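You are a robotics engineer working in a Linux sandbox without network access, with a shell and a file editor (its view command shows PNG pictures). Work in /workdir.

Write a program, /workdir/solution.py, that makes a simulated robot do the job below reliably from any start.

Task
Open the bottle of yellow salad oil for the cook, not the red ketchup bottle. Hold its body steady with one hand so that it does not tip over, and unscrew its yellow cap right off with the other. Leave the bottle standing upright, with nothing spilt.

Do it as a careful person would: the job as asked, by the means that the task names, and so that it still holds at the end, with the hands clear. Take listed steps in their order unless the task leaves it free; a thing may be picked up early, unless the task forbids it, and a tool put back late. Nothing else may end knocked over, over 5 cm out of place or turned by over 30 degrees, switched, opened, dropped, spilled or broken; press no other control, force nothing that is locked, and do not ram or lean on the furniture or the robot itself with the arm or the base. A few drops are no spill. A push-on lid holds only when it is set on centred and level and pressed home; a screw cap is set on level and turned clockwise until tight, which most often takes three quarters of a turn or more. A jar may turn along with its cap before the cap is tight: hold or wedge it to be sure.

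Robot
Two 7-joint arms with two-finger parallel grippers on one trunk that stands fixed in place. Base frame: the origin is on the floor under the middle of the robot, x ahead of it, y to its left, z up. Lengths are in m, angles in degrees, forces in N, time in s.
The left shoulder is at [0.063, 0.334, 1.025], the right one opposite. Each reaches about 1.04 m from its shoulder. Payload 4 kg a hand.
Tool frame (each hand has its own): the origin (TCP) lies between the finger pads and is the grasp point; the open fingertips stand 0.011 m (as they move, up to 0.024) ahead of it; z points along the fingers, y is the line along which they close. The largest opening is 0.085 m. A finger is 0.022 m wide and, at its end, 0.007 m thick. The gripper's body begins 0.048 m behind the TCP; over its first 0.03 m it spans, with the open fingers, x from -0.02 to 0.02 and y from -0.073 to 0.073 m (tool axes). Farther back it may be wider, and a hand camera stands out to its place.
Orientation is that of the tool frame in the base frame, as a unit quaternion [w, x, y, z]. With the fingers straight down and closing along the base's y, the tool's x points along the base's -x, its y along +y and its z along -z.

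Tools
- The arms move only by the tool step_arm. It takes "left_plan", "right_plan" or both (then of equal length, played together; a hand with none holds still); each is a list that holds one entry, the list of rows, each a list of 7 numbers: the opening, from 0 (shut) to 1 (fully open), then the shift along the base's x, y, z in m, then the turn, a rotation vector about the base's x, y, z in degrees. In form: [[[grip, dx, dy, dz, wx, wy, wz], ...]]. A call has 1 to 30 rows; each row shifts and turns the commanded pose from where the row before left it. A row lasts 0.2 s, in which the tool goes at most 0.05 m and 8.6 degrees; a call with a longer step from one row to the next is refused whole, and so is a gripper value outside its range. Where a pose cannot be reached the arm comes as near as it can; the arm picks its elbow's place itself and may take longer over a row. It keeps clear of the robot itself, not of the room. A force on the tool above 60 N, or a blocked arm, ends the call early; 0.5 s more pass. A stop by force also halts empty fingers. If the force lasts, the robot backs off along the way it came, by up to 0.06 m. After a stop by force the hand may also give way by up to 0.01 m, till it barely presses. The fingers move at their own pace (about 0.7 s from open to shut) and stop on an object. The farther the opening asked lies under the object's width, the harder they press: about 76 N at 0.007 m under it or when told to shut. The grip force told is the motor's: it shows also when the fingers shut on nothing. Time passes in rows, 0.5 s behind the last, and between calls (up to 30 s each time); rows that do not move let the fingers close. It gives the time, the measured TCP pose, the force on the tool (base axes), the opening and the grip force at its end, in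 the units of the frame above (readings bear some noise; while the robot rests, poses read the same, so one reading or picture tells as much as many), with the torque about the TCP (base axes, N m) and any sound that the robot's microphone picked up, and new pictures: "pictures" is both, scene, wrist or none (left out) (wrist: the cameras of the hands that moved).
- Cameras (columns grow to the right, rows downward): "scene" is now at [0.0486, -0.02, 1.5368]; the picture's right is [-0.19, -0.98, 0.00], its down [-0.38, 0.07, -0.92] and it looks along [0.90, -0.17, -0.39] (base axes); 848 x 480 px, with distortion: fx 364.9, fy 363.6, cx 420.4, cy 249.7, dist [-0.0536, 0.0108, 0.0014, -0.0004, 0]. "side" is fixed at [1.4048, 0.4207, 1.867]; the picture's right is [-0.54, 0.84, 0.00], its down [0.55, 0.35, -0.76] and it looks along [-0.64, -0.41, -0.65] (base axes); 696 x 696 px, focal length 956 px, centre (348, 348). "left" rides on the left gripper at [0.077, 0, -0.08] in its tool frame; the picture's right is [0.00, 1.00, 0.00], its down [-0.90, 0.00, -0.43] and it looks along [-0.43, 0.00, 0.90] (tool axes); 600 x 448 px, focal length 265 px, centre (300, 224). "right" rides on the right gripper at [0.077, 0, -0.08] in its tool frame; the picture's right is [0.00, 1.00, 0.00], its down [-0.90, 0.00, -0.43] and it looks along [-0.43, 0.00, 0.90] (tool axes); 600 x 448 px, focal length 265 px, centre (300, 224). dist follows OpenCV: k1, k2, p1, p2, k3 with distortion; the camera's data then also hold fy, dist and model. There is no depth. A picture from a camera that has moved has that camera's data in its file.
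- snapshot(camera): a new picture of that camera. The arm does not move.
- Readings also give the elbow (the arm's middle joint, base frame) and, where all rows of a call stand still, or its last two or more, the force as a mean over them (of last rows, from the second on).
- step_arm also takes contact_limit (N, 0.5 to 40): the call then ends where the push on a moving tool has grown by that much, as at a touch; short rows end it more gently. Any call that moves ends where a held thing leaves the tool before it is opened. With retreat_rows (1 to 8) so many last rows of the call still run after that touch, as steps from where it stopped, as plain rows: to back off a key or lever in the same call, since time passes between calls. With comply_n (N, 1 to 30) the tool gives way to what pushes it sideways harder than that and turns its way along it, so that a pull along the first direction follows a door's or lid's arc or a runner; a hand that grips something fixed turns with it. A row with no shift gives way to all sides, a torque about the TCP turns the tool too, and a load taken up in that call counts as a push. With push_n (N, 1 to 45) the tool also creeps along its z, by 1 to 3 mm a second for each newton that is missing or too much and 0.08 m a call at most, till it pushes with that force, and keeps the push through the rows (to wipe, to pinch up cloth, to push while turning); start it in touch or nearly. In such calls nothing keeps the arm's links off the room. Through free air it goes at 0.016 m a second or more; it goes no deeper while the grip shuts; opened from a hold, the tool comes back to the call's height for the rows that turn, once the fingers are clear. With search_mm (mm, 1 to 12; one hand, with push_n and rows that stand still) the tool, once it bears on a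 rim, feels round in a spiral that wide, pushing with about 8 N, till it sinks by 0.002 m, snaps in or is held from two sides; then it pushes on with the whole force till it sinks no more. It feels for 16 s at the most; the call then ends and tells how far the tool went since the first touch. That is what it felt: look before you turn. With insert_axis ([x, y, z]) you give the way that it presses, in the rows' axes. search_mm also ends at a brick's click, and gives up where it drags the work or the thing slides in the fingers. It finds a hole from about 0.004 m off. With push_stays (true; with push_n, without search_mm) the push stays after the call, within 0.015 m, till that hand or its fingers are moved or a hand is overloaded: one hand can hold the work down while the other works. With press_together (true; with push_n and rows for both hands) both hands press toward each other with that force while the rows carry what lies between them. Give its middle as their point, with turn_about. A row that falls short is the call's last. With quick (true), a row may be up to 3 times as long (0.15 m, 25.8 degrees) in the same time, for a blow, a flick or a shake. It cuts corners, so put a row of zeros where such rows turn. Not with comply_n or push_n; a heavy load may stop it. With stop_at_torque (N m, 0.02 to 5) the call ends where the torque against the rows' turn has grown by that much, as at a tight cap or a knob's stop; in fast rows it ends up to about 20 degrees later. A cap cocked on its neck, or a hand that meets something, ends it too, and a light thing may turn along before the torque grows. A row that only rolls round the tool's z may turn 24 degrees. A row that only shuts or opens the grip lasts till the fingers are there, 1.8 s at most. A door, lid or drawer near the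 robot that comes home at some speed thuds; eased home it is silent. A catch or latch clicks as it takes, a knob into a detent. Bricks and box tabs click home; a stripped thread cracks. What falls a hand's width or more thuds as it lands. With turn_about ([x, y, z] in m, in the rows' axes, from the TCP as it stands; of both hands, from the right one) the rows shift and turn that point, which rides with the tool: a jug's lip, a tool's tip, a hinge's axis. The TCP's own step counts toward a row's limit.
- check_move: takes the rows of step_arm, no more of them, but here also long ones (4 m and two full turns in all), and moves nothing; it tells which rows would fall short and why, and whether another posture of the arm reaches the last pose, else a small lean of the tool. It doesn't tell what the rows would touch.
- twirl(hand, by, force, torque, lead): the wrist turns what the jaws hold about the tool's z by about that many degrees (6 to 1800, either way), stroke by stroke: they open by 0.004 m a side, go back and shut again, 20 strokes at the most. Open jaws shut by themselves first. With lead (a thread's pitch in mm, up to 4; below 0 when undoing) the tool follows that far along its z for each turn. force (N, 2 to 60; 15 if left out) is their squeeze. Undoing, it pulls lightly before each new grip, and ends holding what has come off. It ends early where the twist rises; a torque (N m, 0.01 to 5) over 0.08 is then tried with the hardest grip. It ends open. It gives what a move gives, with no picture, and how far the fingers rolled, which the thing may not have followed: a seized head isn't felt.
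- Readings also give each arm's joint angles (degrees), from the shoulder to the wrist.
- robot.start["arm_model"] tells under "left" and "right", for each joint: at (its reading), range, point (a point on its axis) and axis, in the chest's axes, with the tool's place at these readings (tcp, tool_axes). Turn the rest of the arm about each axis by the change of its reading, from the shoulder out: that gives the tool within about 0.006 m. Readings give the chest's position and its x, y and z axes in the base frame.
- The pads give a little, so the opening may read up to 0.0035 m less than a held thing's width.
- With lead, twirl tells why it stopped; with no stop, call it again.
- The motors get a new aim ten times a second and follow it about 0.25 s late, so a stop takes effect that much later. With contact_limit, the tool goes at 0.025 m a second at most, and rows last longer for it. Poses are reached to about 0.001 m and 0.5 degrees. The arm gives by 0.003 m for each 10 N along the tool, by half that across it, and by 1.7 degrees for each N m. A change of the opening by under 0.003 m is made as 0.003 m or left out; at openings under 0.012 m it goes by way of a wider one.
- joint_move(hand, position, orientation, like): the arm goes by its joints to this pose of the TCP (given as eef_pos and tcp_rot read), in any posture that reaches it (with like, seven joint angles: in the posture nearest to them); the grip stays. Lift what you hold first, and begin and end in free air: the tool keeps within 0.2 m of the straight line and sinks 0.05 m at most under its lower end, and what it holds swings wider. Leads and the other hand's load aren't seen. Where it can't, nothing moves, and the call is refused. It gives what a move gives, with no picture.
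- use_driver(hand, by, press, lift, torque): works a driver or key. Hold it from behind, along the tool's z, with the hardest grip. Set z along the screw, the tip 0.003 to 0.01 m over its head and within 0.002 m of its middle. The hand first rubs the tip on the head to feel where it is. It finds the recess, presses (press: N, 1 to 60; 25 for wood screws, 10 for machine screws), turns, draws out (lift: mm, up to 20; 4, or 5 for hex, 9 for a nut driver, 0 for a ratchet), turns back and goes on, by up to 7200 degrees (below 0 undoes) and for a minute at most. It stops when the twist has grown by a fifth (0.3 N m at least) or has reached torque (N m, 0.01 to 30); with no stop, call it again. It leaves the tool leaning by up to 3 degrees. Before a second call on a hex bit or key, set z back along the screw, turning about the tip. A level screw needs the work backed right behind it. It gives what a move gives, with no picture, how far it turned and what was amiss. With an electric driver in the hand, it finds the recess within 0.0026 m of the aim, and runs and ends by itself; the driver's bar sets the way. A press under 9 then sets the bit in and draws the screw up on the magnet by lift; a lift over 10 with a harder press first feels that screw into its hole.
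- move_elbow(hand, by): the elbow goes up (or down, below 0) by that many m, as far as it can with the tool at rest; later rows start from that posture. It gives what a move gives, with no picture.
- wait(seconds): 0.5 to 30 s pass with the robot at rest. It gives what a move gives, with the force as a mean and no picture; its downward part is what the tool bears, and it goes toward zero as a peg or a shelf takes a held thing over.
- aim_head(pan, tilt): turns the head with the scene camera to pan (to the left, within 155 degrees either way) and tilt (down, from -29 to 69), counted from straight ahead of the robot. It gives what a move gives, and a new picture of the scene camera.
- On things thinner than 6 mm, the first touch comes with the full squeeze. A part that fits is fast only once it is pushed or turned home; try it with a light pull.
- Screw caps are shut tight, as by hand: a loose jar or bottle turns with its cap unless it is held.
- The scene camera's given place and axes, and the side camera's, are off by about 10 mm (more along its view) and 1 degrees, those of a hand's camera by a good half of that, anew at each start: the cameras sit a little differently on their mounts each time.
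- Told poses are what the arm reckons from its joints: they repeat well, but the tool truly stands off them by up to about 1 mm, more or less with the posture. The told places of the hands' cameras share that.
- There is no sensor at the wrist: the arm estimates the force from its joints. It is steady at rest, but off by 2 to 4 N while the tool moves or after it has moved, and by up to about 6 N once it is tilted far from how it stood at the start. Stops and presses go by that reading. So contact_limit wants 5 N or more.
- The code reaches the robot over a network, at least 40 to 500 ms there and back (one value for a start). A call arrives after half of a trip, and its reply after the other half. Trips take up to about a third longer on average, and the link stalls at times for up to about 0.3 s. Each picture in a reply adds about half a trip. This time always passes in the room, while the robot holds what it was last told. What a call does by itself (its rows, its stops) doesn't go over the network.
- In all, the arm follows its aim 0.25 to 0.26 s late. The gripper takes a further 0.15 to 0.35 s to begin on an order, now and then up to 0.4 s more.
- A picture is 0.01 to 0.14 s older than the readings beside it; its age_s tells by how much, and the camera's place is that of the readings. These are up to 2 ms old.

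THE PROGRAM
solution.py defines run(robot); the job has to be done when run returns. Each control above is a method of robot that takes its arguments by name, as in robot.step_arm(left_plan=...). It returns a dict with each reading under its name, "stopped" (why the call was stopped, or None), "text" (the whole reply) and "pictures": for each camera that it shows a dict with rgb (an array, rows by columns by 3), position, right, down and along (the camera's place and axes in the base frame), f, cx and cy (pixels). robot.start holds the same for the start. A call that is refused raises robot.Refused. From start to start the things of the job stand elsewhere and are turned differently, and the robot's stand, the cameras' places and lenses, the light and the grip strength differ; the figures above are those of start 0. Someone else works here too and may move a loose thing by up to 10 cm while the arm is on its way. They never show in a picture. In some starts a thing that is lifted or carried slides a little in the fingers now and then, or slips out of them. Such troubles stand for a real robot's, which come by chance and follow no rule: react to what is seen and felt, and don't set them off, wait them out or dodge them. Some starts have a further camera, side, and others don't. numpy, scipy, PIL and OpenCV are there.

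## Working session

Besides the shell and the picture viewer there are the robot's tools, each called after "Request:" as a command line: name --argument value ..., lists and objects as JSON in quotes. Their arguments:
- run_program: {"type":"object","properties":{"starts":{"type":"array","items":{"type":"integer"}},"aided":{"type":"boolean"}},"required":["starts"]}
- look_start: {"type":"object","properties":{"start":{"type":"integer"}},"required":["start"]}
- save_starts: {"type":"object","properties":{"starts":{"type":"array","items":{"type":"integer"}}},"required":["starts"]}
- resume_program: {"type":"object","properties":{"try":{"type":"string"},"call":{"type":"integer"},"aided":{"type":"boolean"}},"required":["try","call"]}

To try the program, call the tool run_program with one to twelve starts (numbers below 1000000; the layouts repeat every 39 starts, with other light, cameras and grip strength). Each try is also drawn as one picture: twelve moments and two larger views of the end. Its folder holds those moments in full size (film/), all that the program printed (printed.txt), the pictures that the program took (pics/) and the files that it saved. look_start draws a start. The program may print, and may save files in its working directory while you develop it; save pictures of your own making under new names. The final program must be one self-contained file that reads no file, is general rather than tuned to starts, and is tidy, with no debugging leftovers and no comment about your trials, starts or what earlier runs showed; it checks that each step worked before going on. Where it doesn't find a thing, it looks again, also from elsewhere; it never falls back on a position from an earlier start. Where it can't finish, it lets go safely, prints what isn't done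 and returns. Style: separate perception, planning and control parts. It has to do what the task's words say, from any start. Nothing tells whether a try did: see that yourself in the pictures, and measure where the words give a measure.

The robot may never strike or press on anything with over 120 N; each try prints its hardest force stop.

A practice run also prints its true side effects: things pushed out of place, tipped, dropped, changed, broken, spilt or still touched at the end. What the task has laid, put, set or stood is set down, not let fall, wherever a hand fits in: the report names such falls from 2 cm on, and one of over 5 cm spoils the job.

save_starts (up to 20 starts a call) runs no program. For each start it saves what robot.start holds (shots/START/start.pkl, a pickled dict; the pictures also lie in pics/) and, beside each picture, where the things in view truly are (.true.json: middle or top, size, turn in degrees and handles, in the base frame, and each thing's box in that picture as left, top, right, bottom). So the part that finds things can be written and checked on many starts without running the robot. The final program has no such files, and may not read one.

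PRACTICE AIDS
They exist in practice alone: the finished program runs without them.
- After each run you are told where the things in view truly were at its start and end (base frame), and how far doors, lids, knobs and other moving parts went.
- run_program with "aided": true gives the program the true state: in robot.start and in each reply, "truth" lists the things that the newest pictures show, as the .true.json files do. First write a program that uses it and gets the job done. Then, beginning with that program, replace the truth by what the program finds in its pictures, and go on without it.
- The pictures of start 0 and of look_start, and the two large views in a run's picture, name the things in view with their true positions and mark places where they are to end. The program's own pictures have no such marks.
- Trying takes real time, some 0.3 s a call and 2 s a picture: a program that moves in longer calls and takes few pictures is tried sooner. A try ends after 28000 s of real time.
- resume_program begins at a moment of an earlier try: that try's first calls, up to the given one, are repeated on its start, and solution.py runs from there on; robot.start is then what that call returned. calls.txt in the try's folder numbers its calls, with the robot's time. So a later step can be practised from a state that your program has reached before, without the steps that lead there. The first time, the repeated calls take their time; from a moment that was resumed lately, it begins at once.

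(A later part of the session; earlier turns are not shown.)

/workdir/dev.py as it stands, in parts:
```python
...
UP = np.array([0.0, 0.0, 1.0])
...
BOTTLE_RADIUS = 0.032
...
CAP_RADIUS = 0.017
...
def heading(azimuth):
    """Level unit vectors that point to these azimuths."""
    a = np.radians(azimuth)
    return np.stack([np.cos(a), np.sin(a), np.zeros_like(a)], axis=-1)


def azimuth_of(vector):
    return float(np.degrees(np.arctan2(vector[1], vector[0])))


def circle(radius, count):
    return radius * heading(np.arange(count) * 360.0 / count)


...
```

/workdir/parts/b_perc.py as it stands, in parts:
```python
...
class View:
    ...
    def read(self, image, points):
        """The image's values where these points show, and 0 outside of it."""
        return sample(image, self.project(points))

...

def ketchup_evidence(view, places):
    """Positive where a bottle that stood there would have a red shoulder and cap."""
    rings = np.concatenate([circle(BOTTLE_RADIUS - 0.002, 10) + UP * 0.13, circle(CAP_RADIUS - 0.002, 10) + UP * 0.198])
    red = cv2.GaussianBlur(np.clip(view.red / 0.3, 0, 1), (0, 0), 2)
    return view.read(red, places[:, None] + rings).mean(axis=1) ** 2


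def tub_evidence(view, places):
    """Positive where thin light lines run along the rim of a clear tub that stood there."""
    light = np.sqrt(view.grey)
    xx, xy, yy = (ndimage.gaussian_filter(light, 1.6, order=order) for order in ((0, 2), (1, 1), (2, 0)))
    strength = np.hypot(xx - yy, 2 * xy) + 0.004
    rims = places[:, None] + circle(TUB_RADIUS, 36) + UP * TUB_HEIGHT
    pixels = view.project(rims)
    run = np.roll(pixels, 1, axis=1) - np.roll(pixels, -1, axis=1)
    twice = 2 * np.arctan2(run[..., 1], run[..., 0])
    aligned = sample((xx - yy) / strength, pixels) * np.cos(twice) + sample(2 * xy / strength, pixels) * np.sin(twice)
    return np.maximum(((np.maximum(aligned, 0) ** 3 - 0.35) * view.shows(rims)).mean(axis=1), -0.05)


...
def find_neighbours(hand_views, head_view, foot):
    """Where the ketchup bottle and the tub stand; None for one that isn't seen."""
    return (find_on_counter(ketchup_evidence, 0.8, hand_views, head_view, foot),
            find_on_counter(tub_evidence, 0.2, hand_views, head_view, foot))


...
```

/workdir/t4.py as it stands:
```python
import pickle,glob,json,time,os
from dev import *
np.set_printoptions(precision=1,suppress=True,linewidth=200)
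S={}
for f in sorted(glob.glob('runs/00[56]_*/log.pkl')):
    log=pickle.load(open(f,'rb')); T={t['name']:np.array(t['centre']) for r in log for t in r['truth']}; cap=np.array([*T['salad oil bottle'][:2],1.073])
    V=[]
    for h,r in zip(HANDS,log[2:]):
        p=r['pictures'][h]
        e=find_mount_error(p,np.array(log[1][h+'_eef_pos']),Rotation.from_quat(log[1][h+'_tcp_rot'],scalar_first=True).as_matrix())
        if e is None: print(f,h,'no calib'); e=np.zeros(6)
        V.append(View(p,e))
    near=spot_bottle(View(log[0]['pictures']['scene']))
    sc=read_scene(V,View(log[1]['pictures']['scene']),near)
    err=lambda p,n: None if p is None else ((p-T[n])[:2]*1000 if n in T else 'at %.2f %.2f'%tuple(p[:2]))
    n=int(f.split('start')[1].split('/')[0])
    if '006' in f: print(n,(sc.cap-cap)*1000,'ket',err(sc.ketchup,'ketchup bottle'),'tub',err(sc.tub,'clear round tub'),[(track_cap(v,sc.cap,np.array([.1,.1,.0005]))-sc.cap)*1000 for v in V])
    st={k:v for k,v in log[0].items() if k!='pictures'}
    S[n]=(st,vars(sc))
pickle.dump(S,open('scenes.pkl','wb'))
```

```bash
cd /workdir && ls runs/006_start52 runs/006_start52/pics && python mont.py pics/m52.png 3 600 runs/006_start52/pics/*[1-9]_*.png runs/006_start53/pics/*[1-9]_*.png; cat mont.py; cat runs/004_start0/printed.txt | head -150
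```

```text
runs/006_start52:
calls.txt
film
film.png
log.pkl
pics
printed.txt
solution.py

runs/006_start52/pics:
000_left.json
000_left.png
000_right.json
000_right.png
000_scene.json
000_scene.png
000_side.json
000_side.png
005_scene.json
005_scene.png
006_left.json
006_left.png
007_right.json
007_right.png
import sys,cv2,numpy as np
out,cols,w=sys.argv[1],int(sys.argv[2]),int(sys.argv[3])
ims=[]
for f in sys.argv[4:]:
    im=cv2.imread(f); h=int(w*448/600); s=min(w/im.shape[1],h/im.shape[0])
    im=cv2.resize(im,None,fx=s,fy=s,interpolation=cv2.INTER_AREA); c=np.zeros((h,w,3),np.uint8); c[:im.shape[0],:im.shape[1]]=im[:h,:w]
    cv2.putText(c,f.replace('runs/','').replace('/pics','').replace('.png','')[-28:],(3,14),0,.45,(255,0,255),1); ims.append(c)
while len(ims)%cols: ims.append(ims[0]*0)
cv2.imwrite(out,np.vstack([np.hstack(ims[i:i+cols]) for i in range(0,len(ims),cols)]))
right [  4.0683  16.7523  -2.1573  95.435  -75.8649  16.3997  83.636 ]
jm t=5.0 stop=None 
    l [0.3673, 0.0816, 1.1893] F [0.3, -0.5, 0.5] T [-0.17, -0.02, 0.06] o 0.0853 0.0 q [38.3, 11.9, -0.6, 66.7, 0.1, 101.4, 141.2]
    r [0.7258, -0.1749, 1.1781] F [2.0, 3.4, 1.5] T [-0.26, 0.31, -0.36] o 0.0853 0.0 q [3.2, 16.8, -3.1, 95.5, -76.1, 16.4, 84.1]
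left [ 15.4362  23.3178  -6.5848  85.849  -45.3641   9.2421  50.9728]
jm t=10.6 stop=None 
    l [0.7367, 0.0321, 1.1784] F [-2.0, 1.5, -1.9] T [-0.33, -0.43, -0.1] o 0.0853 0.1 q [14.5, 23.4, -7.8, 85.9, -44.1, 9.1, 50.2]
    r [0.726, -0.1743, 1.1787] F [1.2, 4.0, 1.2] T [-0.27, 0.12, -0.39] o 0.0853 0.1 q [3.3, 16.8, -3.0, 95.4, -75.9, 16.4, 83.9]
pic t=11.4 stop=None [('sal', [0.933, -0.082, 0.979], 0.0, 0), ('lid', [0.933, -0.082, 1.073], 0.0, 0)]
    l [0.7372, 0.0314, 1.1787] F [-2.4, 1.1, -2.1] T [-0.34, -0.44, -0.09] o 0.0853 0.0 q 
    r [0.726, -0.1742, 1.1787] F [1.3, 4.0, 1.3] T [-0.28, 0.15, -0.41] o 0.0853 0.1 q 
move t=14.1 stop=None [('sal', [0.933, -0.082, 0.979], 0.0, 0), ('lid', [0.933, -0.082, 1.073], 0.0, 0)]
    l [0.8181, -0.0572, 0.9618] F [-1.1, 1.4, -1.7] T [-0.07, -0.27, -0.33] o 0.0853 0.0 q [21.6, 60.9, -25.3, 80.4, -31.8, -52.3, 40.3]
    r [0.726, -0.1742, 1.1787] F [1.8, 4.2, 1.2] T [-0.39, 0.16, -0.45] o 0.0853 0.1 q [3.3, 16.8, -3.0, 95.4, -75.8, 16.3, 83.9]
move t=16.8 stop=None [('sal', [0.933, -0.082, 0.979], 0.0, 0), ('lid', [0.933, -0.082, 1.073], 0.0, 0)]
    l [0.9323, -0.0825, 0.9404] F [-0.8, 0.6, -1.8] T [0.07, -0.38, -0.31] o 0.0853 0.0 q [23.9, 74.3, -22.1, 47.5, -39.1, -33.8, 53.0]
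    r [0.726, -0.1743, 1.1788] F [1.8, 4.2, 1.1] T [-0.37, 0.15, -0.44] o 0.0853 0.1 q [3.3, 16.8, -3.0, 95.4, -75.8, 16.4, 83.9]
grip t=19.0 stop=None [('sal', [0.934, -0.083, 0.979], -1.0, 0), ('lid', [0.934, -0.083, 1.074], -1.0, 0)]
    l [0.9331, -0.0822, 0.941] F [-2.2, 1.0, -0.2] T [0.17, -0.44, -0.2] o 0.0589 68.4 q 
    r [0.7259, -0.1742, 1.1788] F [1.9, 4.3, 1.1] T [-0.38, 0.17, -0.44] o 0.0853 0.1 q 
move t=21.6 stop=None [('sal', [0.934, -0.083, 0.979], -1.0, 0), ('lid', [0.934, -0.083, 1.074], -1.0, 0)]
    l [0.9332, -0.0822, 0.941] F [0.1, -0.4, 1.1] T [0.1, -0.37, -0.21] o 0.0589 67.5 q [23.9, 74.4, -22.0, 47.3, -39.0, -33.8, 52.9]
    r [0.8589, -0.074, 1.1187] F [2.9, 1.4, 1.4] T [-0.02, 0.17, -0.25] o 0.0853 0.1 q [54.6, 59.8, 80.4, 57.1, -54.2, 38.9, -5.9]
move t=23.5 stop=None [('sal', [0.934, -0.082, 0.979], -1.0, 0), ('lid', [0.934, -0.082, 1.074], -1.0, 0)]
    l [0.933, -0.082, 0.941] F [-1.9, 0.7, 0.6] T [0.13, -0.45, -0.09] o 0.0589 67.7 q [23.9, 74.3, -22.0, 47.4, -39.0, -33.8, 52.9]
    r [0.9281, -0.0815, 1.0786] F [2.4, 3.3, 0.8] T [-0.27, 0.07, -0.35] o 0.0853 0.2 q [43.1, 66.9, 77.9, 40.6, -54.2, 40.8, -13.2]
grip t=25.3 stop=None [('sal', [0.934, -0.082, 0.979], 0.0, 0), ('lid', [0.935, -0.082, 1.074], 0.0, 0)]
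    l [0.9332, -0.0818, 0.941] F [-0.8, 1.0, 0.8] T [-0.03, -0.32, -0.25] o 0.0589 67.9 q 
    r [0.928, -0.081, 1.0781] F [1.6, 2.9, 0.2] T [-0.34, 0.07, -0.26] o 0.0332 76.1 q 
turn t=28.0 stop=None [('sal', [0.934, -0.082, 0.979], 2.0, 0), ('lid', [0.934, -0.081, 1.074], 43.0, 0)]
    l [0.9329, -0.081, 0.9408] F [-3.5, 1.6, 1.7] T [0.03, -0.29, 0.04] o 0.0583 64.7 q [23.9, 74.3, -22.0, 47.4, -39.0, -34.0, 52.9]
    r [0.9288, -0.085, 1.0786] F [3.5, 3.9, 1.0] T [-0.16, 0.04, 0.12] o 0.0332 75.8 q [16.9, 57.7, 34.5, 40.1, -80.0, 48.8, 64.0]
move t=29.7 stop=None 
    l [0.9336, -0.0816, 0.9413] F [-1.3, 1.0, 1.9] T [-0.09, -0.17, -0.17] o 0.0583 64.1 q [23.8, 74.3, -22.0, 47.3, -39.3, -33.6, 53.1]
    r [0.93, -0.0855, 1.0789] F [3.3, 3.3, -6.8] T [-0.24, 0.13, 0.22] o 0.0332 76.1 q [17.4, 58.3, 37.2, 39.0, -81.2, 50.1, 62.6]
RISE 0.00029999999999996696 0.000500000000000056
move t=31.3 stop=None 
    l [0.9334, -0.0816, 0.941] F [-1.9, 1.1, 1.2] T [-0.05, -0.41, -0.12] o 0.0583 64.7 q [23.8, 74.4, -22.0, 47.4, -38.6, -33.9, 52.6]
    r [0.9291, -0.0853, 1.0786] F [5.2, 2.7, -0.3] T [-0.14, 0.22, 0.23] o 0.0332 76.2 q [17.5, 58.0, 36.9, 39.6, -81.3, 49.8, 63.4]
grip t=33.4 stop=None 
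    l [0.9334, -0.0816, 0.941] F [0.0, 0.5, 1.5] T [-0.12, -0.33, -0.04] o 0.0583 64.6 q 
    r [0.9292, -0.0847, 1.0778] F [3.8, 2.5, 0.4] T [-0.2, 0.08, 0.18] o 0.0516 0.1 q 
return t=35.6 stop=None 
    l [0.9334, -0.0819, 0.941] F [-1.0, 1.5, 0.5] T [0.05, -0.51, 0.01] o 0.0583 64.0 q [23.9, 74.4, -21.9, 47.3, -38.9, -33.8, 52.8]
    r [0.9276, -0.0809, 1.0787] F [1.8, 2.3, 1.1] T [-0.08, 0.2, -0.37] o 0.0516 0.0 q [43.6, 67.8, 81.3, 41.1, -58.2, 41.6, -12.0]
grip t=37.8 stop=None [('sal', [0.934, -0.082, 0.979], 2.0, 0), ('lid', [0.934, -0.082, 1.074], 42.0, 0)]
    l [0.9333, -0.082, 0.941] F [-1.7, 1.8, 0.7] T [0.03, -0.43, -0.01] o 0.0583 64.2 q 
    r [0.9277, -0.0813, 1.078] F [0.9, 1.7, 0.8] T [-0.01, 0.1, -0.08] o 0.0327 75.8 q 
turn t=40.5 stop=None [('sal', [0.934, -0.082, 0.979], 2.0, 0), ('lid', [0.934, -0.082, 1.074], 87.0, 0)]
    l [0.9328, -0.0814, 0.9409] F [-2.0, 2.0, 1.7] T [-0.07, -0.33, -0.07] o 0.0583 64.5 q [23.9, 74.3, -22.0, 47.4, -39.0, -33.9, 52.8]
    r [0.9288, -0.0854, 1.0787] F [2.1, 2.2, 2.0] T [-0.26, 0.16, -0.03] o 0.0327 76.1 q [18.1, 58.6, 40.0, 39.1, -83.7, 51.3, 63.0]
move t=42.2 stop=None 
    l [0.9333, -0.0816, 0.9411] F [-1.1, 1.6, 1.7] T [-0.15, -0.2, -0.18] o 0.0583 64.6 q [23.8, 74.2, -22.0, 47.3, -39.3, -33.5, 53.0]
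    r [0.93, -0.0854, 1.0788] F [2.2, 1.8, -3.2] T [-0.36, 0.23, 0.15] o 0.0327 75.4 q [18.0, 58.9, 40.4, 38.1, -83.0, 51.6, 61.7]
RISE 9.999999999998899e-05 0.000200000000000089
move t=43.1 stop=None 
    l [0.9333, -0.0816, 0.941] F [-1.0, 1.4, 1.0] T [-0.11, -0.28, -0.13] o 0.0583 63.8 q [23.8, 74.3, -22.0, 47.3, -39.1, -33.7, 52.8]
    r [0.9297, -0.0855, 1.0787] F [2.3, 2.2, 2.2] T [-0.32, 0.28, 0.03] o 0.0327 75.7 q [18.0, 58.7, 39.9, 38.8, -83.3, 51.2, 62.6]
grip t=44.4 stop=None 
    l [0.9331, -0.0819, 0.9409] F [-0.4, 1.4, 1.6] T [0.03, -0.26, -0.09] o 0.0583 64.1 q 
    r [0.9288, -0.0848, 1.079] F [2.2, 4.1, 2.8] T [-0.45, 0.17, -0.07] o 0.0516 0.2 q 
return t=46.6 stop=None 
    l [0.9333, -0.082, 0.9408] F [-0.7, 0.9, 1.1] T [0.04, -0.26, -0.13] o 0.0583 63.9 q [23.9, 74.4, -21.9, 47.3, -38.9, -33.8, 52.8]
    r [0.9282, -0.0817, 1.0783] F [1.7, 3.5, 1.0] T [-0.32, 0.25, -0.39] o 0.0516 0.0 q [43.3, 67.8, 81.0, 40.4, -57.6, 42.1, -12.5]
grip t=48.1 stop=None 
    l [0.9333, -0.082, 0.9408] F [-0.5, 1.3, 1.3] T [0.02, -0.34, -0.21] o 0.0583 64.2 q 
    r [0.9279, -0.0816, 1.0787] F [1.3, 3.0, 1.4] T [-0.26, 0.38, -0.42] o 0.0332 75.8 q 
turn t=50.7 stop=None [('sal', [0.934, -0.082, 0.979], 2.0, 0), ('lid', [0.934, -0.082, 1.075], 131.0, 0)]
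    l [0.9329, -0.0816, 0.9408] F [-2.4, 2.0, 1.5] T [-0.07, -0.33, -0.2] o 0.0583 64.2 q [23.9, 74.3, -21.9, 47.5, -38.9, -34.0, 52.7]
    r [0.929, -0.0855, 1.0792] F [1.8, 2.5, 1.0] T [-0.08, -0.15, -0.04] o 0.0332 76.0 q [18.3, 58.5, 40.2, 39.6, -84.1, 51.1, 63.4]
move t=52.5 stop=None 
    l [0.9333, -0.0819, 0.9409] F [-0.8, 1.1, 2.0] T [-0.16, -0.2, -0.25] o 0.0583 64.4 q [23.9, 74.3, -22.0, 47.3, -39.3, -33.6, 53.0]
    r [0.9301, -0.0856, 1.0793] F [1.3, 3.1, -5.7] T [-0.09, -0.24, -0.26] o 0.0332 75.4 q [18.2, 58.8, 40.6, 38.6, -83.5, 51.4, 62.1]
RISE 9.999999999998899e-05 9.999999999998899e-05
move t=53.3 stop=None 
    l [0.9332, -0.082, 0.9408] F [-1.2, 1.1, 1.6] T [-0.18, -0.38, -0.19] o 0.0583 64.0 q [23.9, 74.4, -22.0, 47.4, -38.7, -33.9, 52.5]
    r [0.9294, -0.0855, 1.0792] F [1.8, 2.8, 0.1] T [-0.08, -0.14, -0.33] o 0.0332 75.4 q [18.3, 58.4, 40.1, 39.6, -83.8, 50.9, 63.3]
grip t=54.6 stop=None 
    l [0.9331, -0.0821, 0.9408] F [-0.9, 0.9, 1.7] T [-0.01, -0.31, -0.1] o 0.0583 64.0 q 
    r [0.9292, -0.0848, 1.0789] F [1.7, 3.3, 0.7] T [-0.22, -0.16, -0.17] o 0.0508 0.0 q 
return t=57.0 stop=None 
    l [0.9332, -0.0822, 0.9408] F [-1.4, 0.6, 1.9] T [0.08, -0.41, -0.05] o 0.0583 63.9 q [23.9, 74.4, -21.9, 47.3, -38.9, -33.8, 52.8]
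    r [0.9281, -0.0816, 1.0788] F [3.3, 1.9, -1.4] T [-0.12, -0.02, -0.37] o 0.0508 0.1 q [43.2, 67.7, 81.1, 40.4, -58.0, 42.2, -12.4]
grip t=58.6 stop=None 
    l [0.9332, -0.0822, 0.9408] F [-1.5, 0.6, 1.7] T [0.16, -0.32, -0.01] o 0.0583 64.2 q 
    r [0.9277, -0.0818, 1.0786] F [2.7, 1.3, -1.0] T [-0.13, 0.04, -0.42] o 0.0332 75.7 q 
turn t=61.3 stop=None [('sal', [0.934, -0.082, 0.979], 2.0, 0), ('lid', [0.934, -0.082, 1.075], 175.0, 0)]
    l [0.9329, -0.0817, 0.9408] F [-2.7, 1.1, 2.1] T [0.08, -0.37, 0.06] o 0.0583 64.3 q [23.9, 74.3, -21.9, 47.4, -39.0, -33.9, 52.8]
    r [0.9289, -0.0856, 1.0788] F [4.1, 2.6, 2.0] T [-0.31, 0.3, 0.01] o 0.0332 75.4 q [18.5, 58.8, 41.3, 39.2, -84.7, 51.6, 63.0]
move t=63.0 stop=None 
    l [0.9334, -0.0819, 0.9409] F [-1.3, 0.6, 1.9] T [0.09, -0.2, 0.02] o 0.0583 64.4 q [23.9, 74.3, -21.9, 47.3, -39.1, -33.7, 52.8]
    r [0.9301, -0.0855, 1.0789] F [4.8, 3.2, -4.2] T [-0.44, 0.29, -0.07] o 0.0332 75.4 q [18.4, 58.9, 41.4, 38.7, -84.3, 51.7, 62.2]
RISE 9.999999999998899e-05 9.999999999998899e-05
move t=63.9 stop=None 
    l [0.9336, -0.0816, 0.9408] F [-1.2, 0.5, 1.5] T [0.11, -0.21, 0.09] o 0.0583 63.7 q [23.9, 74.4, -21.9, 47.3, -38.9, -33.8, 52.7]
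    r [0.93, -0.0854, 1.0788] F [4.4, 3.1, 1.6] T [-0.43, 0.36, -0.05] o 0.0332 75.8 q [18.4, 58.7, 41.0, 39.2, -84.5, 51.4, 63.0]
grip t=65.3 stop=None 
    l [0.9335, -0.0817, 0.9408] F [-1.2, 0.4, 1.2] T [0.2, -0.23, 0.04] o 0.0583 64.7 q 
    r [0.9297, -0.0854, 1.0793] F [4.3, 3.9, 1.3] T [-0.33, 0.22, 0.15] o 0.0508 0.0 q 
return t=67.5 stop=None 
    l [0.9335, -0.0818, 0.9408] F [-1.4, 0.3, 0.9] T [0.26, -0.37, 0.14] o 0.0583 63.9 q [23.9, 74.4, -21.9, 47.3, -39.0, -33.8, 52.8]
    r [0.9278, -0.0817, 1.0795] F [1.2, 2.3, 0.8] T [-0.02, 0.15, -0.09] o 0.0508 0.1 q [43.4, 67.6, 81.2, 41.0, -58.6, 41.9, -11.7]
grip t=69.0 stop=None 
    l [0.9333, -0.0819, 0.9408] F [-1.0, 0.5, 1.8] T [0.24, -0.21, 0.06] o 0.0583 64.4 q 
    r [0.928, -0.0816, 1.0787] F [-0.6, 1.9, 1.4] T [0.12, 0.04, -0.05] o 0.0332 75.5 q 
turn t=71.7 stop=None [('sal', [0.934, -0.082, 0.979], 2.0, 0), ('lid', [0.934, -0.082, 1.076], -142.0, 0)]
    l [0.9329, -0.0818, 0.9408] F [-2.7, 1.8, 2.1] T [0.03, -0.33, -0.04] o 0.0583 63.8 q [23.9, 74.3, -21.9, 47.4, -38.9, -33.9, 52.7]
    r [0.9288, -0.0858, 1.0792] F [2.6, 1.9, 0.0] T [-0.06, 0.2, -0.1] o 0.0332 76.0 q [18.7, 58.7, 41.6, 39.8, -85.4, 51.5, 63.7]
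move t=73.4 stop=None 
    l [0.9335, -0.0817, 0.9409] F [-1.4, 1.1, 2.4] T [-0.07, -0.17, -0.06] o 0.0583 63.8 q [23.9, 74.3, -21.9, 47.3, -39.3, -33.6, 52.9]
    r [0.9301, -0.0853, 1.0794] F [1.1, 1.7, -5.3] T [-0.06, 0.09, -0.05] o 0.0332 76.1 q [18.5, 59.1, 42.0, 38.4, -84.7, 52.0, 62.0]
RISE 0.00019999999999997797 9.999999999998899e-05
move t=74.3 stop=None 
    l [0.9334, -0.0819, 0.9409] F [-1.5, 1.0, 2.0] T [-0.03, -0.32, -0.07] o 0.0583 64.4 q [23.9, 74.4, -21.9, 47.3, -38.9, -33.8, 52.6]
    r [0.9295, -0.0858, 1.0793] F [2.4, 1.4, -0.5] T [-0.07, 0.05, 0.06] o 0.0332 75.7 q [18.6, 58.7, 41.5, 39.4, -85.0, 51.5, 63.2]
grip t=75.5 stop=None 
    l [0.9333, -0.0821, 0.9408] F [-2.0, 0.7, 1.1] T [0.03, -0.4, 0.0] o 0.0581 64.3 q 
    r [0.9295, -0.0855, 1.0798] F [1.5, 1.0, 0.4] T [-0.08, 0.07, 0.17] o 0.0516 0.1 q 
return t=77.9 stop=None 
    l [0.9333, -0.0822, 0.9408] F [-1.5, 0.4, 1.7] T [0.03, -0.27, -0.09] o 0.0581 64.0 q [24.0, 74.4, -21.8, 47.3, -38.9, -33.8, 52.8]
    r [0.9282, -0.0819, 1.0794] F [1.9, 2.4, 1.0] T [-0.13, 0.17, -0.19] o 0.0516 0.0 q [43.3, 67.7, 81.4, 40.8, -59.0, 42.0, -11.5]
grip t=79.4 stop=None 
    l [0.9332, -0.0821, 0.9408] F [-1.3, 0.5, 2.1] T [0.05, -0.27, -0.06] o 0.0581 64.0 q 
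    r [0.9278, -0.0818, 1.0796] F [1.8, 1.7, 1.0] T [-0.19, 0.19, -0.21] o 0.0332 75.9 q 
turn t=82.0 stop=None [('sal', [0.934, -0.082, 0.979], 2.0, 0), ('lid', [0.934, -0.082, 1.076], -98.0, 0)]
    l [0.9329, -0.0819, 0.9408] F [-3.0, 1.5, 2.5] T [0.03, -0.32, -0.07] o 0.0581 64.0 q [23.9, 74.3, -21.8, 47.4, -38.9, -33.9, 52.7]
    r [0.9288, -0.0857, 1.0802] F [2.4, 2.4, 2.2] T [-0.29, 0.39, 0.04] o 0.0332 75.8 q [18.5, 58.7, 41.7, 39.5, -85.5, 51.8, 63.4]
move t=83.8 stop=None 
    l [0.9334, -0.0819, 0.9409] F [-1.4, 0.5, 2.4] T [-0.03, -0.11, -0.04] o 0.0581 64.5 q [23.9, 74.3, -21.9, 47.3, -39.3, -33.6, 52.9]
    r [0.9297, -0.0855, 1.0804] F [2.5, 2.3, -4.2] T [-0.32, 0.27, 0.18] o 0.0332 75.6 q [18.3, 59.1, 42.0, 38.3, -84.8, 52.2, 62.0]
RISE 0.00019999999999997797 9.999999999998899e-05
move t=84.6 stop=None 
    l [0.9335, -0.082, 0.9408] F [-0.8, 0.2, 2.4] T [0.03, -0.15, -0.08] o 0.0581 64.2 q [23.9, 74.4, -21.9, 47.3, -39.0, -33.7, 52.7]
    r [0.9294, -0.0857, 1.0803] F [1.9, 1.4, 2.3] T [-0.33, 0.47, 0.14] o 0.0332 75.8 q [18.4, 58.8, 41.6, 39.0, -85.1, 51.8, 62.9]
grip t=85.9 stop=None 
    l [0.9333, -0.0821, 0.9408] F [-0.8, -0.2, 2.2] T [0.01, -0.24, -0.02] o 0.0581 64.5 q 
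    r [0.9293, -0.0857, 1.0807] F [2.0, 1.9, 1.4] T [-0.12, 0.31, 0.14] o 0.0516 0.2 q 
return t=88.1 stop=None 
    l [0.9333, -0.0821, 0.9408] F [-1.8, 0.5, 2.4] T [0.09, -0.16, -0.08] o 0.0581 64.4 q [24.0, 74.4, -21.8, 47.3, -38.9, -33.8, 52.7]
    r [0.9285, -0.0819, 1.0808] F [1.4, 3.9, 1.6] T [-0.21, 0.11, -0.28] o 0.0516 0.1 q [43.1, 67.8, 82.0, 40.3, -59.3, 42.6, -11.8]
grip t=90.3 stop=None 
    l [0.9331, -0.0822, 0.9408] F [-1.0, 0.2, 1.9] T [0.1, -0.26, -0.08] o 0.0581 64.1 q 
    r [0.928, -0.0818, 1.0798] F [0.5, 5.1, 0.7] T [-0.3, 0.06, -0.71] o 0.0332 73.6 q 
turn t=92.9 stop=None [('sal', [0.934, -0.083, 0.979], 2.0, 0), ('lid', [0.934, -0.082, 1.077], -54.0, 1)]
    l [0.9329, -0.0821, 0.9408] F [-2.9, 0.5, 1.2] T [-0.1, -0.47, -0.09] o 0.0581 64.4 q [24.0, 74.3, -21.8, 47.4, -38.9, -33.8, 52.7]
    r [0.9289, -0.0857, 1.0808] F [3.8, 3.6, 2.3] T [-0.23, 0.29, -0.02] o 0.0332 73.1 q [18.7, 58.8, 42.4, 39.7, -86.6, 51.9, 64.0]
move t=94.7 stop=None 
    l [0.9329, -0.0821, 0.9408] F [-3.2, 0.9, 1.1] T [-0.16, -0.46, -0.09] o 0.0581 63.8 q [24.0, 74.3, -21.8, 47.4, -38.9, -33.8, 52.7]
    r [0.9292, -0.0853, 1.0884] F [3.0, 3.7, 0.6] T [-0.13, 0.25, 0.01] o 0.0332 73.8 q [18.6, 58.6, 42.8, 38.6, -85.8, 52.4, 62.5]
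RISE 0.007600000000000051 0.0
```

View /workdir/pics/m52.png

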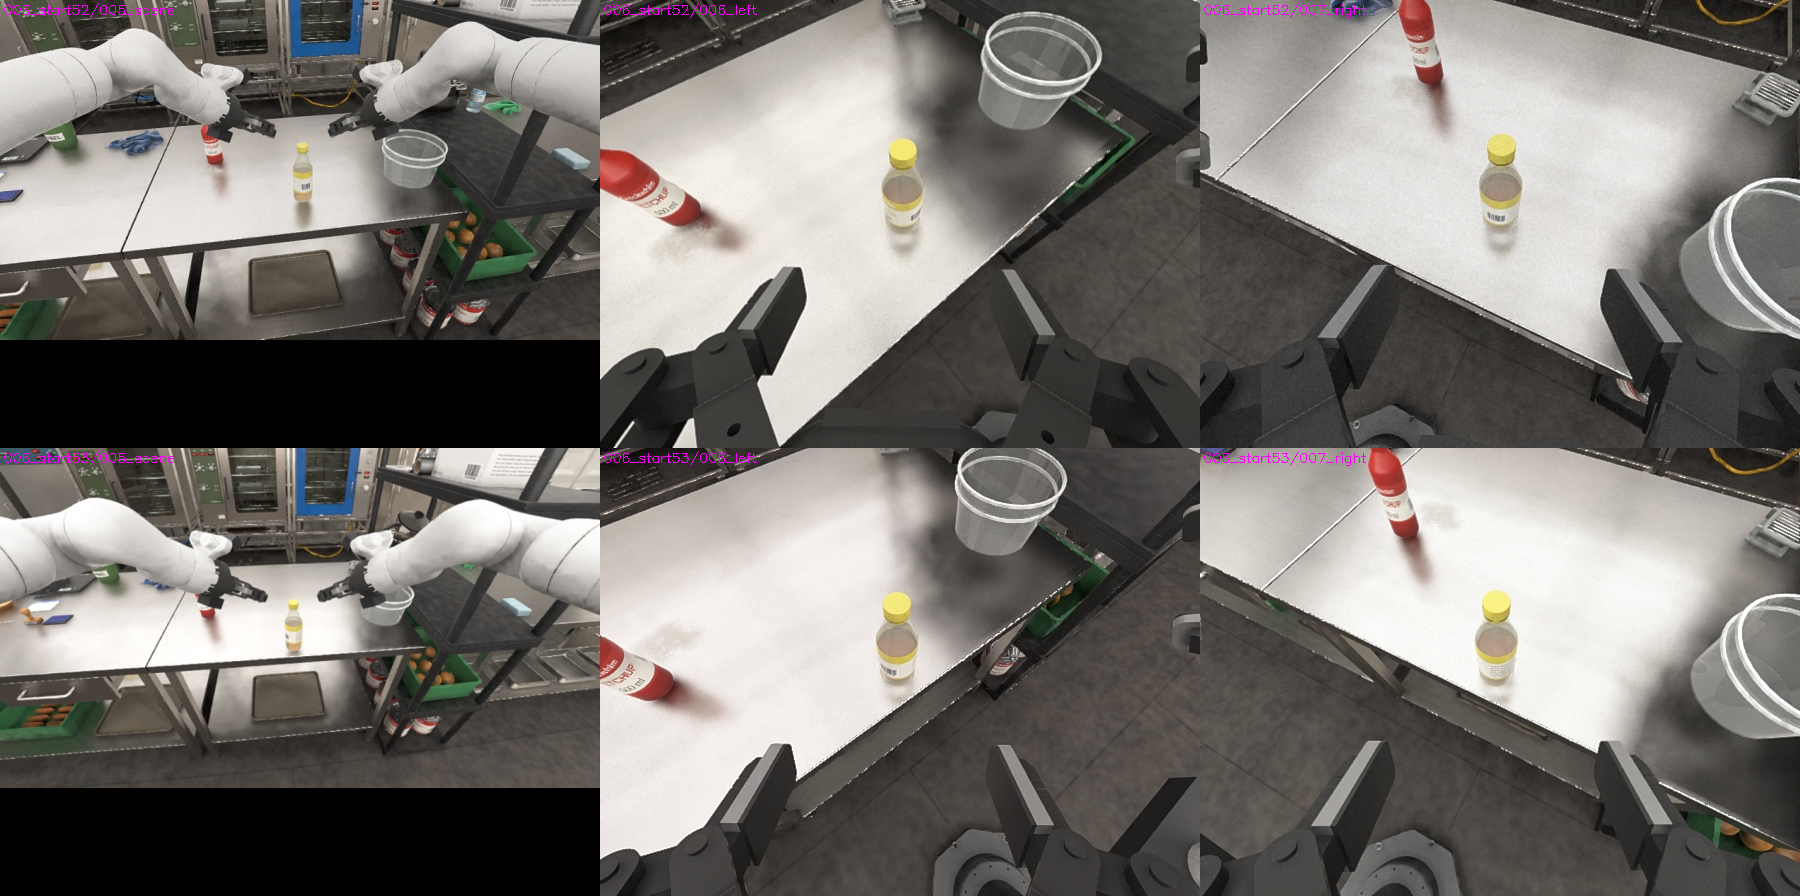

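```bash
cd /workdir && python - <<'E'
import re
s=open('parts/b_perc.py').read()
old=s[s.index('def ketchup_evidence'):s.index('def tub_evidence')]
new='''def ketchup_evidence(view, places):
    """Positive where a bottle that stood there would have a red base, shoulder and cap."""
    front = BOTTLE_RADIUS * heading(azimuth_of(view.position - places.mean(axis=0)) + np.linspace(-50, 50, 8))
    marks = np.concatenate([front + UP * 0.015, circle(BOTTLE_RADIUS - 0.002, 10) + UP * 0.13,
                            circle(CAP_RADIUS - 0.002, 8) + UP * 0.198])
    red = cv2.GaussianBlur(np.clip(view.red / 0.3, 0, 1), (0, 0), 2)
    return view.read(red, places[:, None] + marks).mean(axis=1) ** 2


'''
s=s.replace(old,new).replace('ketchup_evidence, 0.8','ketchup_evidence, 0.6')
open('parts/b_perc.py','w').write(s)
E
cat parts/[abc]_*.py > dev.py; sed -i "s/if '006' in f: print/print/" t4.py; python t4.py
```

```text
11 [-1.  -0.2  0.1] ket [ 1.  -3.2] tub at 0.82 -0.63 [array([ 0.8, -0.6,  0. ]), array([-1. ,  0.1, -0. ])]
12 [-0.  -0.7  1.6] ket at 0.97 0.03 tub [-0.   1.3] [array([ 1.4, -1. ,  0. ]), array([-1.6,  0.1, -0. ])]
16 [-0.8 -0.3 -0.3] ket at 1.02 -0.03 tub at 0.88 -0.60 [array([ 1.5, -1.1,  0.1]), array([-2. ,  0.2, -0. ])]
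2 [ 1.2  0.1 -3. ] ket [0.2 1.1] tub at 0.88 -0.53 [array([ 0.2, -0.1, -0. ]), array([-0.2, -0. , -0. ])]
24 [ 0.9  0.  -0.2] ket [0.9 1. ] tub [ 4.9 -1. ] [array([ 1.1, -0.3, -0. ]), array([-1.1, -0.3, -0. ])]
29 [-0.9  1.   0.6] ket [-0.9  0. ] tub [ 1.1 -3. ] [array([ 0.2, -0.1, -0. ]), array([-0.2, -0. , -0. ])]
3 [ 2.3  1.  -3.7] ket [ 1.3 -0. ] tub at 0.89 -0.34 [array([ 0.9, -0. , -0. ]), array([-0.8, -0.4, -0. ])]
31 [ 1.2  0.9 -2.5] ket [ 3.2 -0.1] tub at 0.81 -0.54 [array([ 2.1, -0.7, -0. ]), array([-1.9, -0.5, -0. ])]
33 [-1.1 -0.3 -0.3] ket [ 1.9 -0.3] tub at 0.75 0.57 [array([-0.4,  0.1, -0. ]), array([ 0.5,  0.2, -0. ])]
35 [ 0.1 -0.6 -1.8] ket at 0.91 0.48 tub None [array([-1.1, -0.1, -0. ]), array([0.9, 0.7, 0. ])]
37 [-4.5 -0.2  2.7] ket at 0.94 0.03 tub [-5.5 -0.2] [array([-0.5,  0.4,  0. ]), array([ 0.7, -0.1, -0. ])]
8 [0.6 0.6 0.3] ket [3.6 4.6] tub at 0.91 -0.45 [array([ 0.8, -0.2, -0. ]), array([-0.8, -0.2, -0. ])]
39 [-0.3 -0.7  1. ] ket [ 1.7 -4.7] tub [2.7 2.3] [array([0.2, 0. , 0. ]), array([-0.2, -0.1, -0. ])]
40 [ 0.2 -2.3  0.6] ket [ 0.2 -2.3] tub [2.2 0.7] [array([ 0.4, -0.1,  0.1]), array([-0.5, -0.1, -0. ])]
43 [-1.6 -0.   0.3] ket [-3.6 -5. ] tub at 0.88 -0.46 [array([-0.5,  0.1, -0. ]), array([ 0.5,  0.2, -0. ])]
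44 [-1.  -0.5  1.8] ket at 0.95 0.10 tub at 0.90 -0.47 [array([ 1.6, -0.9,  0.1]), array([-2.1, -0.1, -0. ])]
45 [-1.  -1.2  0.1] ket at 1.12 0.31 tub at 0.95 -0.41 [array([ 1.1, -0.4, -0. ]), array([-1. , -0.2, -0. ])]
46 [-1.7  0.1 -1.1] ket [1.3 1.1] tub at 0.94 -0.39 [array([ 0.3, -0.1,  0. ]), array([-0.2, -0. , -0. ])]
48 [-1.4 -1.3 -0.9] ket [-0.4 -7.3] tub [-0.4 -0.3] [array([-0.4,  0.2,  0. ]), array([ 0.4,  0.1, -0. ])]
49 [-2.4 -1.5  2.8] ket [-4.4 -5.5] tub at 0.85 -0.47 [array([ 1. , -0.5,  0. ]), array([-1.1, -0.1, -0. ])]
52 [-0.3 -0.7 -0.6] ket at 1.06 0.30 tub at 0.91 -0.43 [array([ 0., -0.,  0.]), array([-0.1, -0. , -0. ])]
53 [0.2 0.7 0.4] ket None tub at 0.85 -0.49 [array([ 0.8, -0.3,  0. ]), array([-0.8, -0.1, -0. ])]
54 [-0.2  0.7 -0.6] ket [-0.2 -3.3] tub at 0.88 -0.49 [array([-0.8,  0.3,  0. ]), array([ 0.8,  0.1, -0. ])]
56 [-0.9 -0.8 -0.8] ket [ 1.1 -0.8] tub at 0.86 -0.53 [array([-0.1, -0. , -0. ]), array([ 0.1,  0.1, -0. ])]
```

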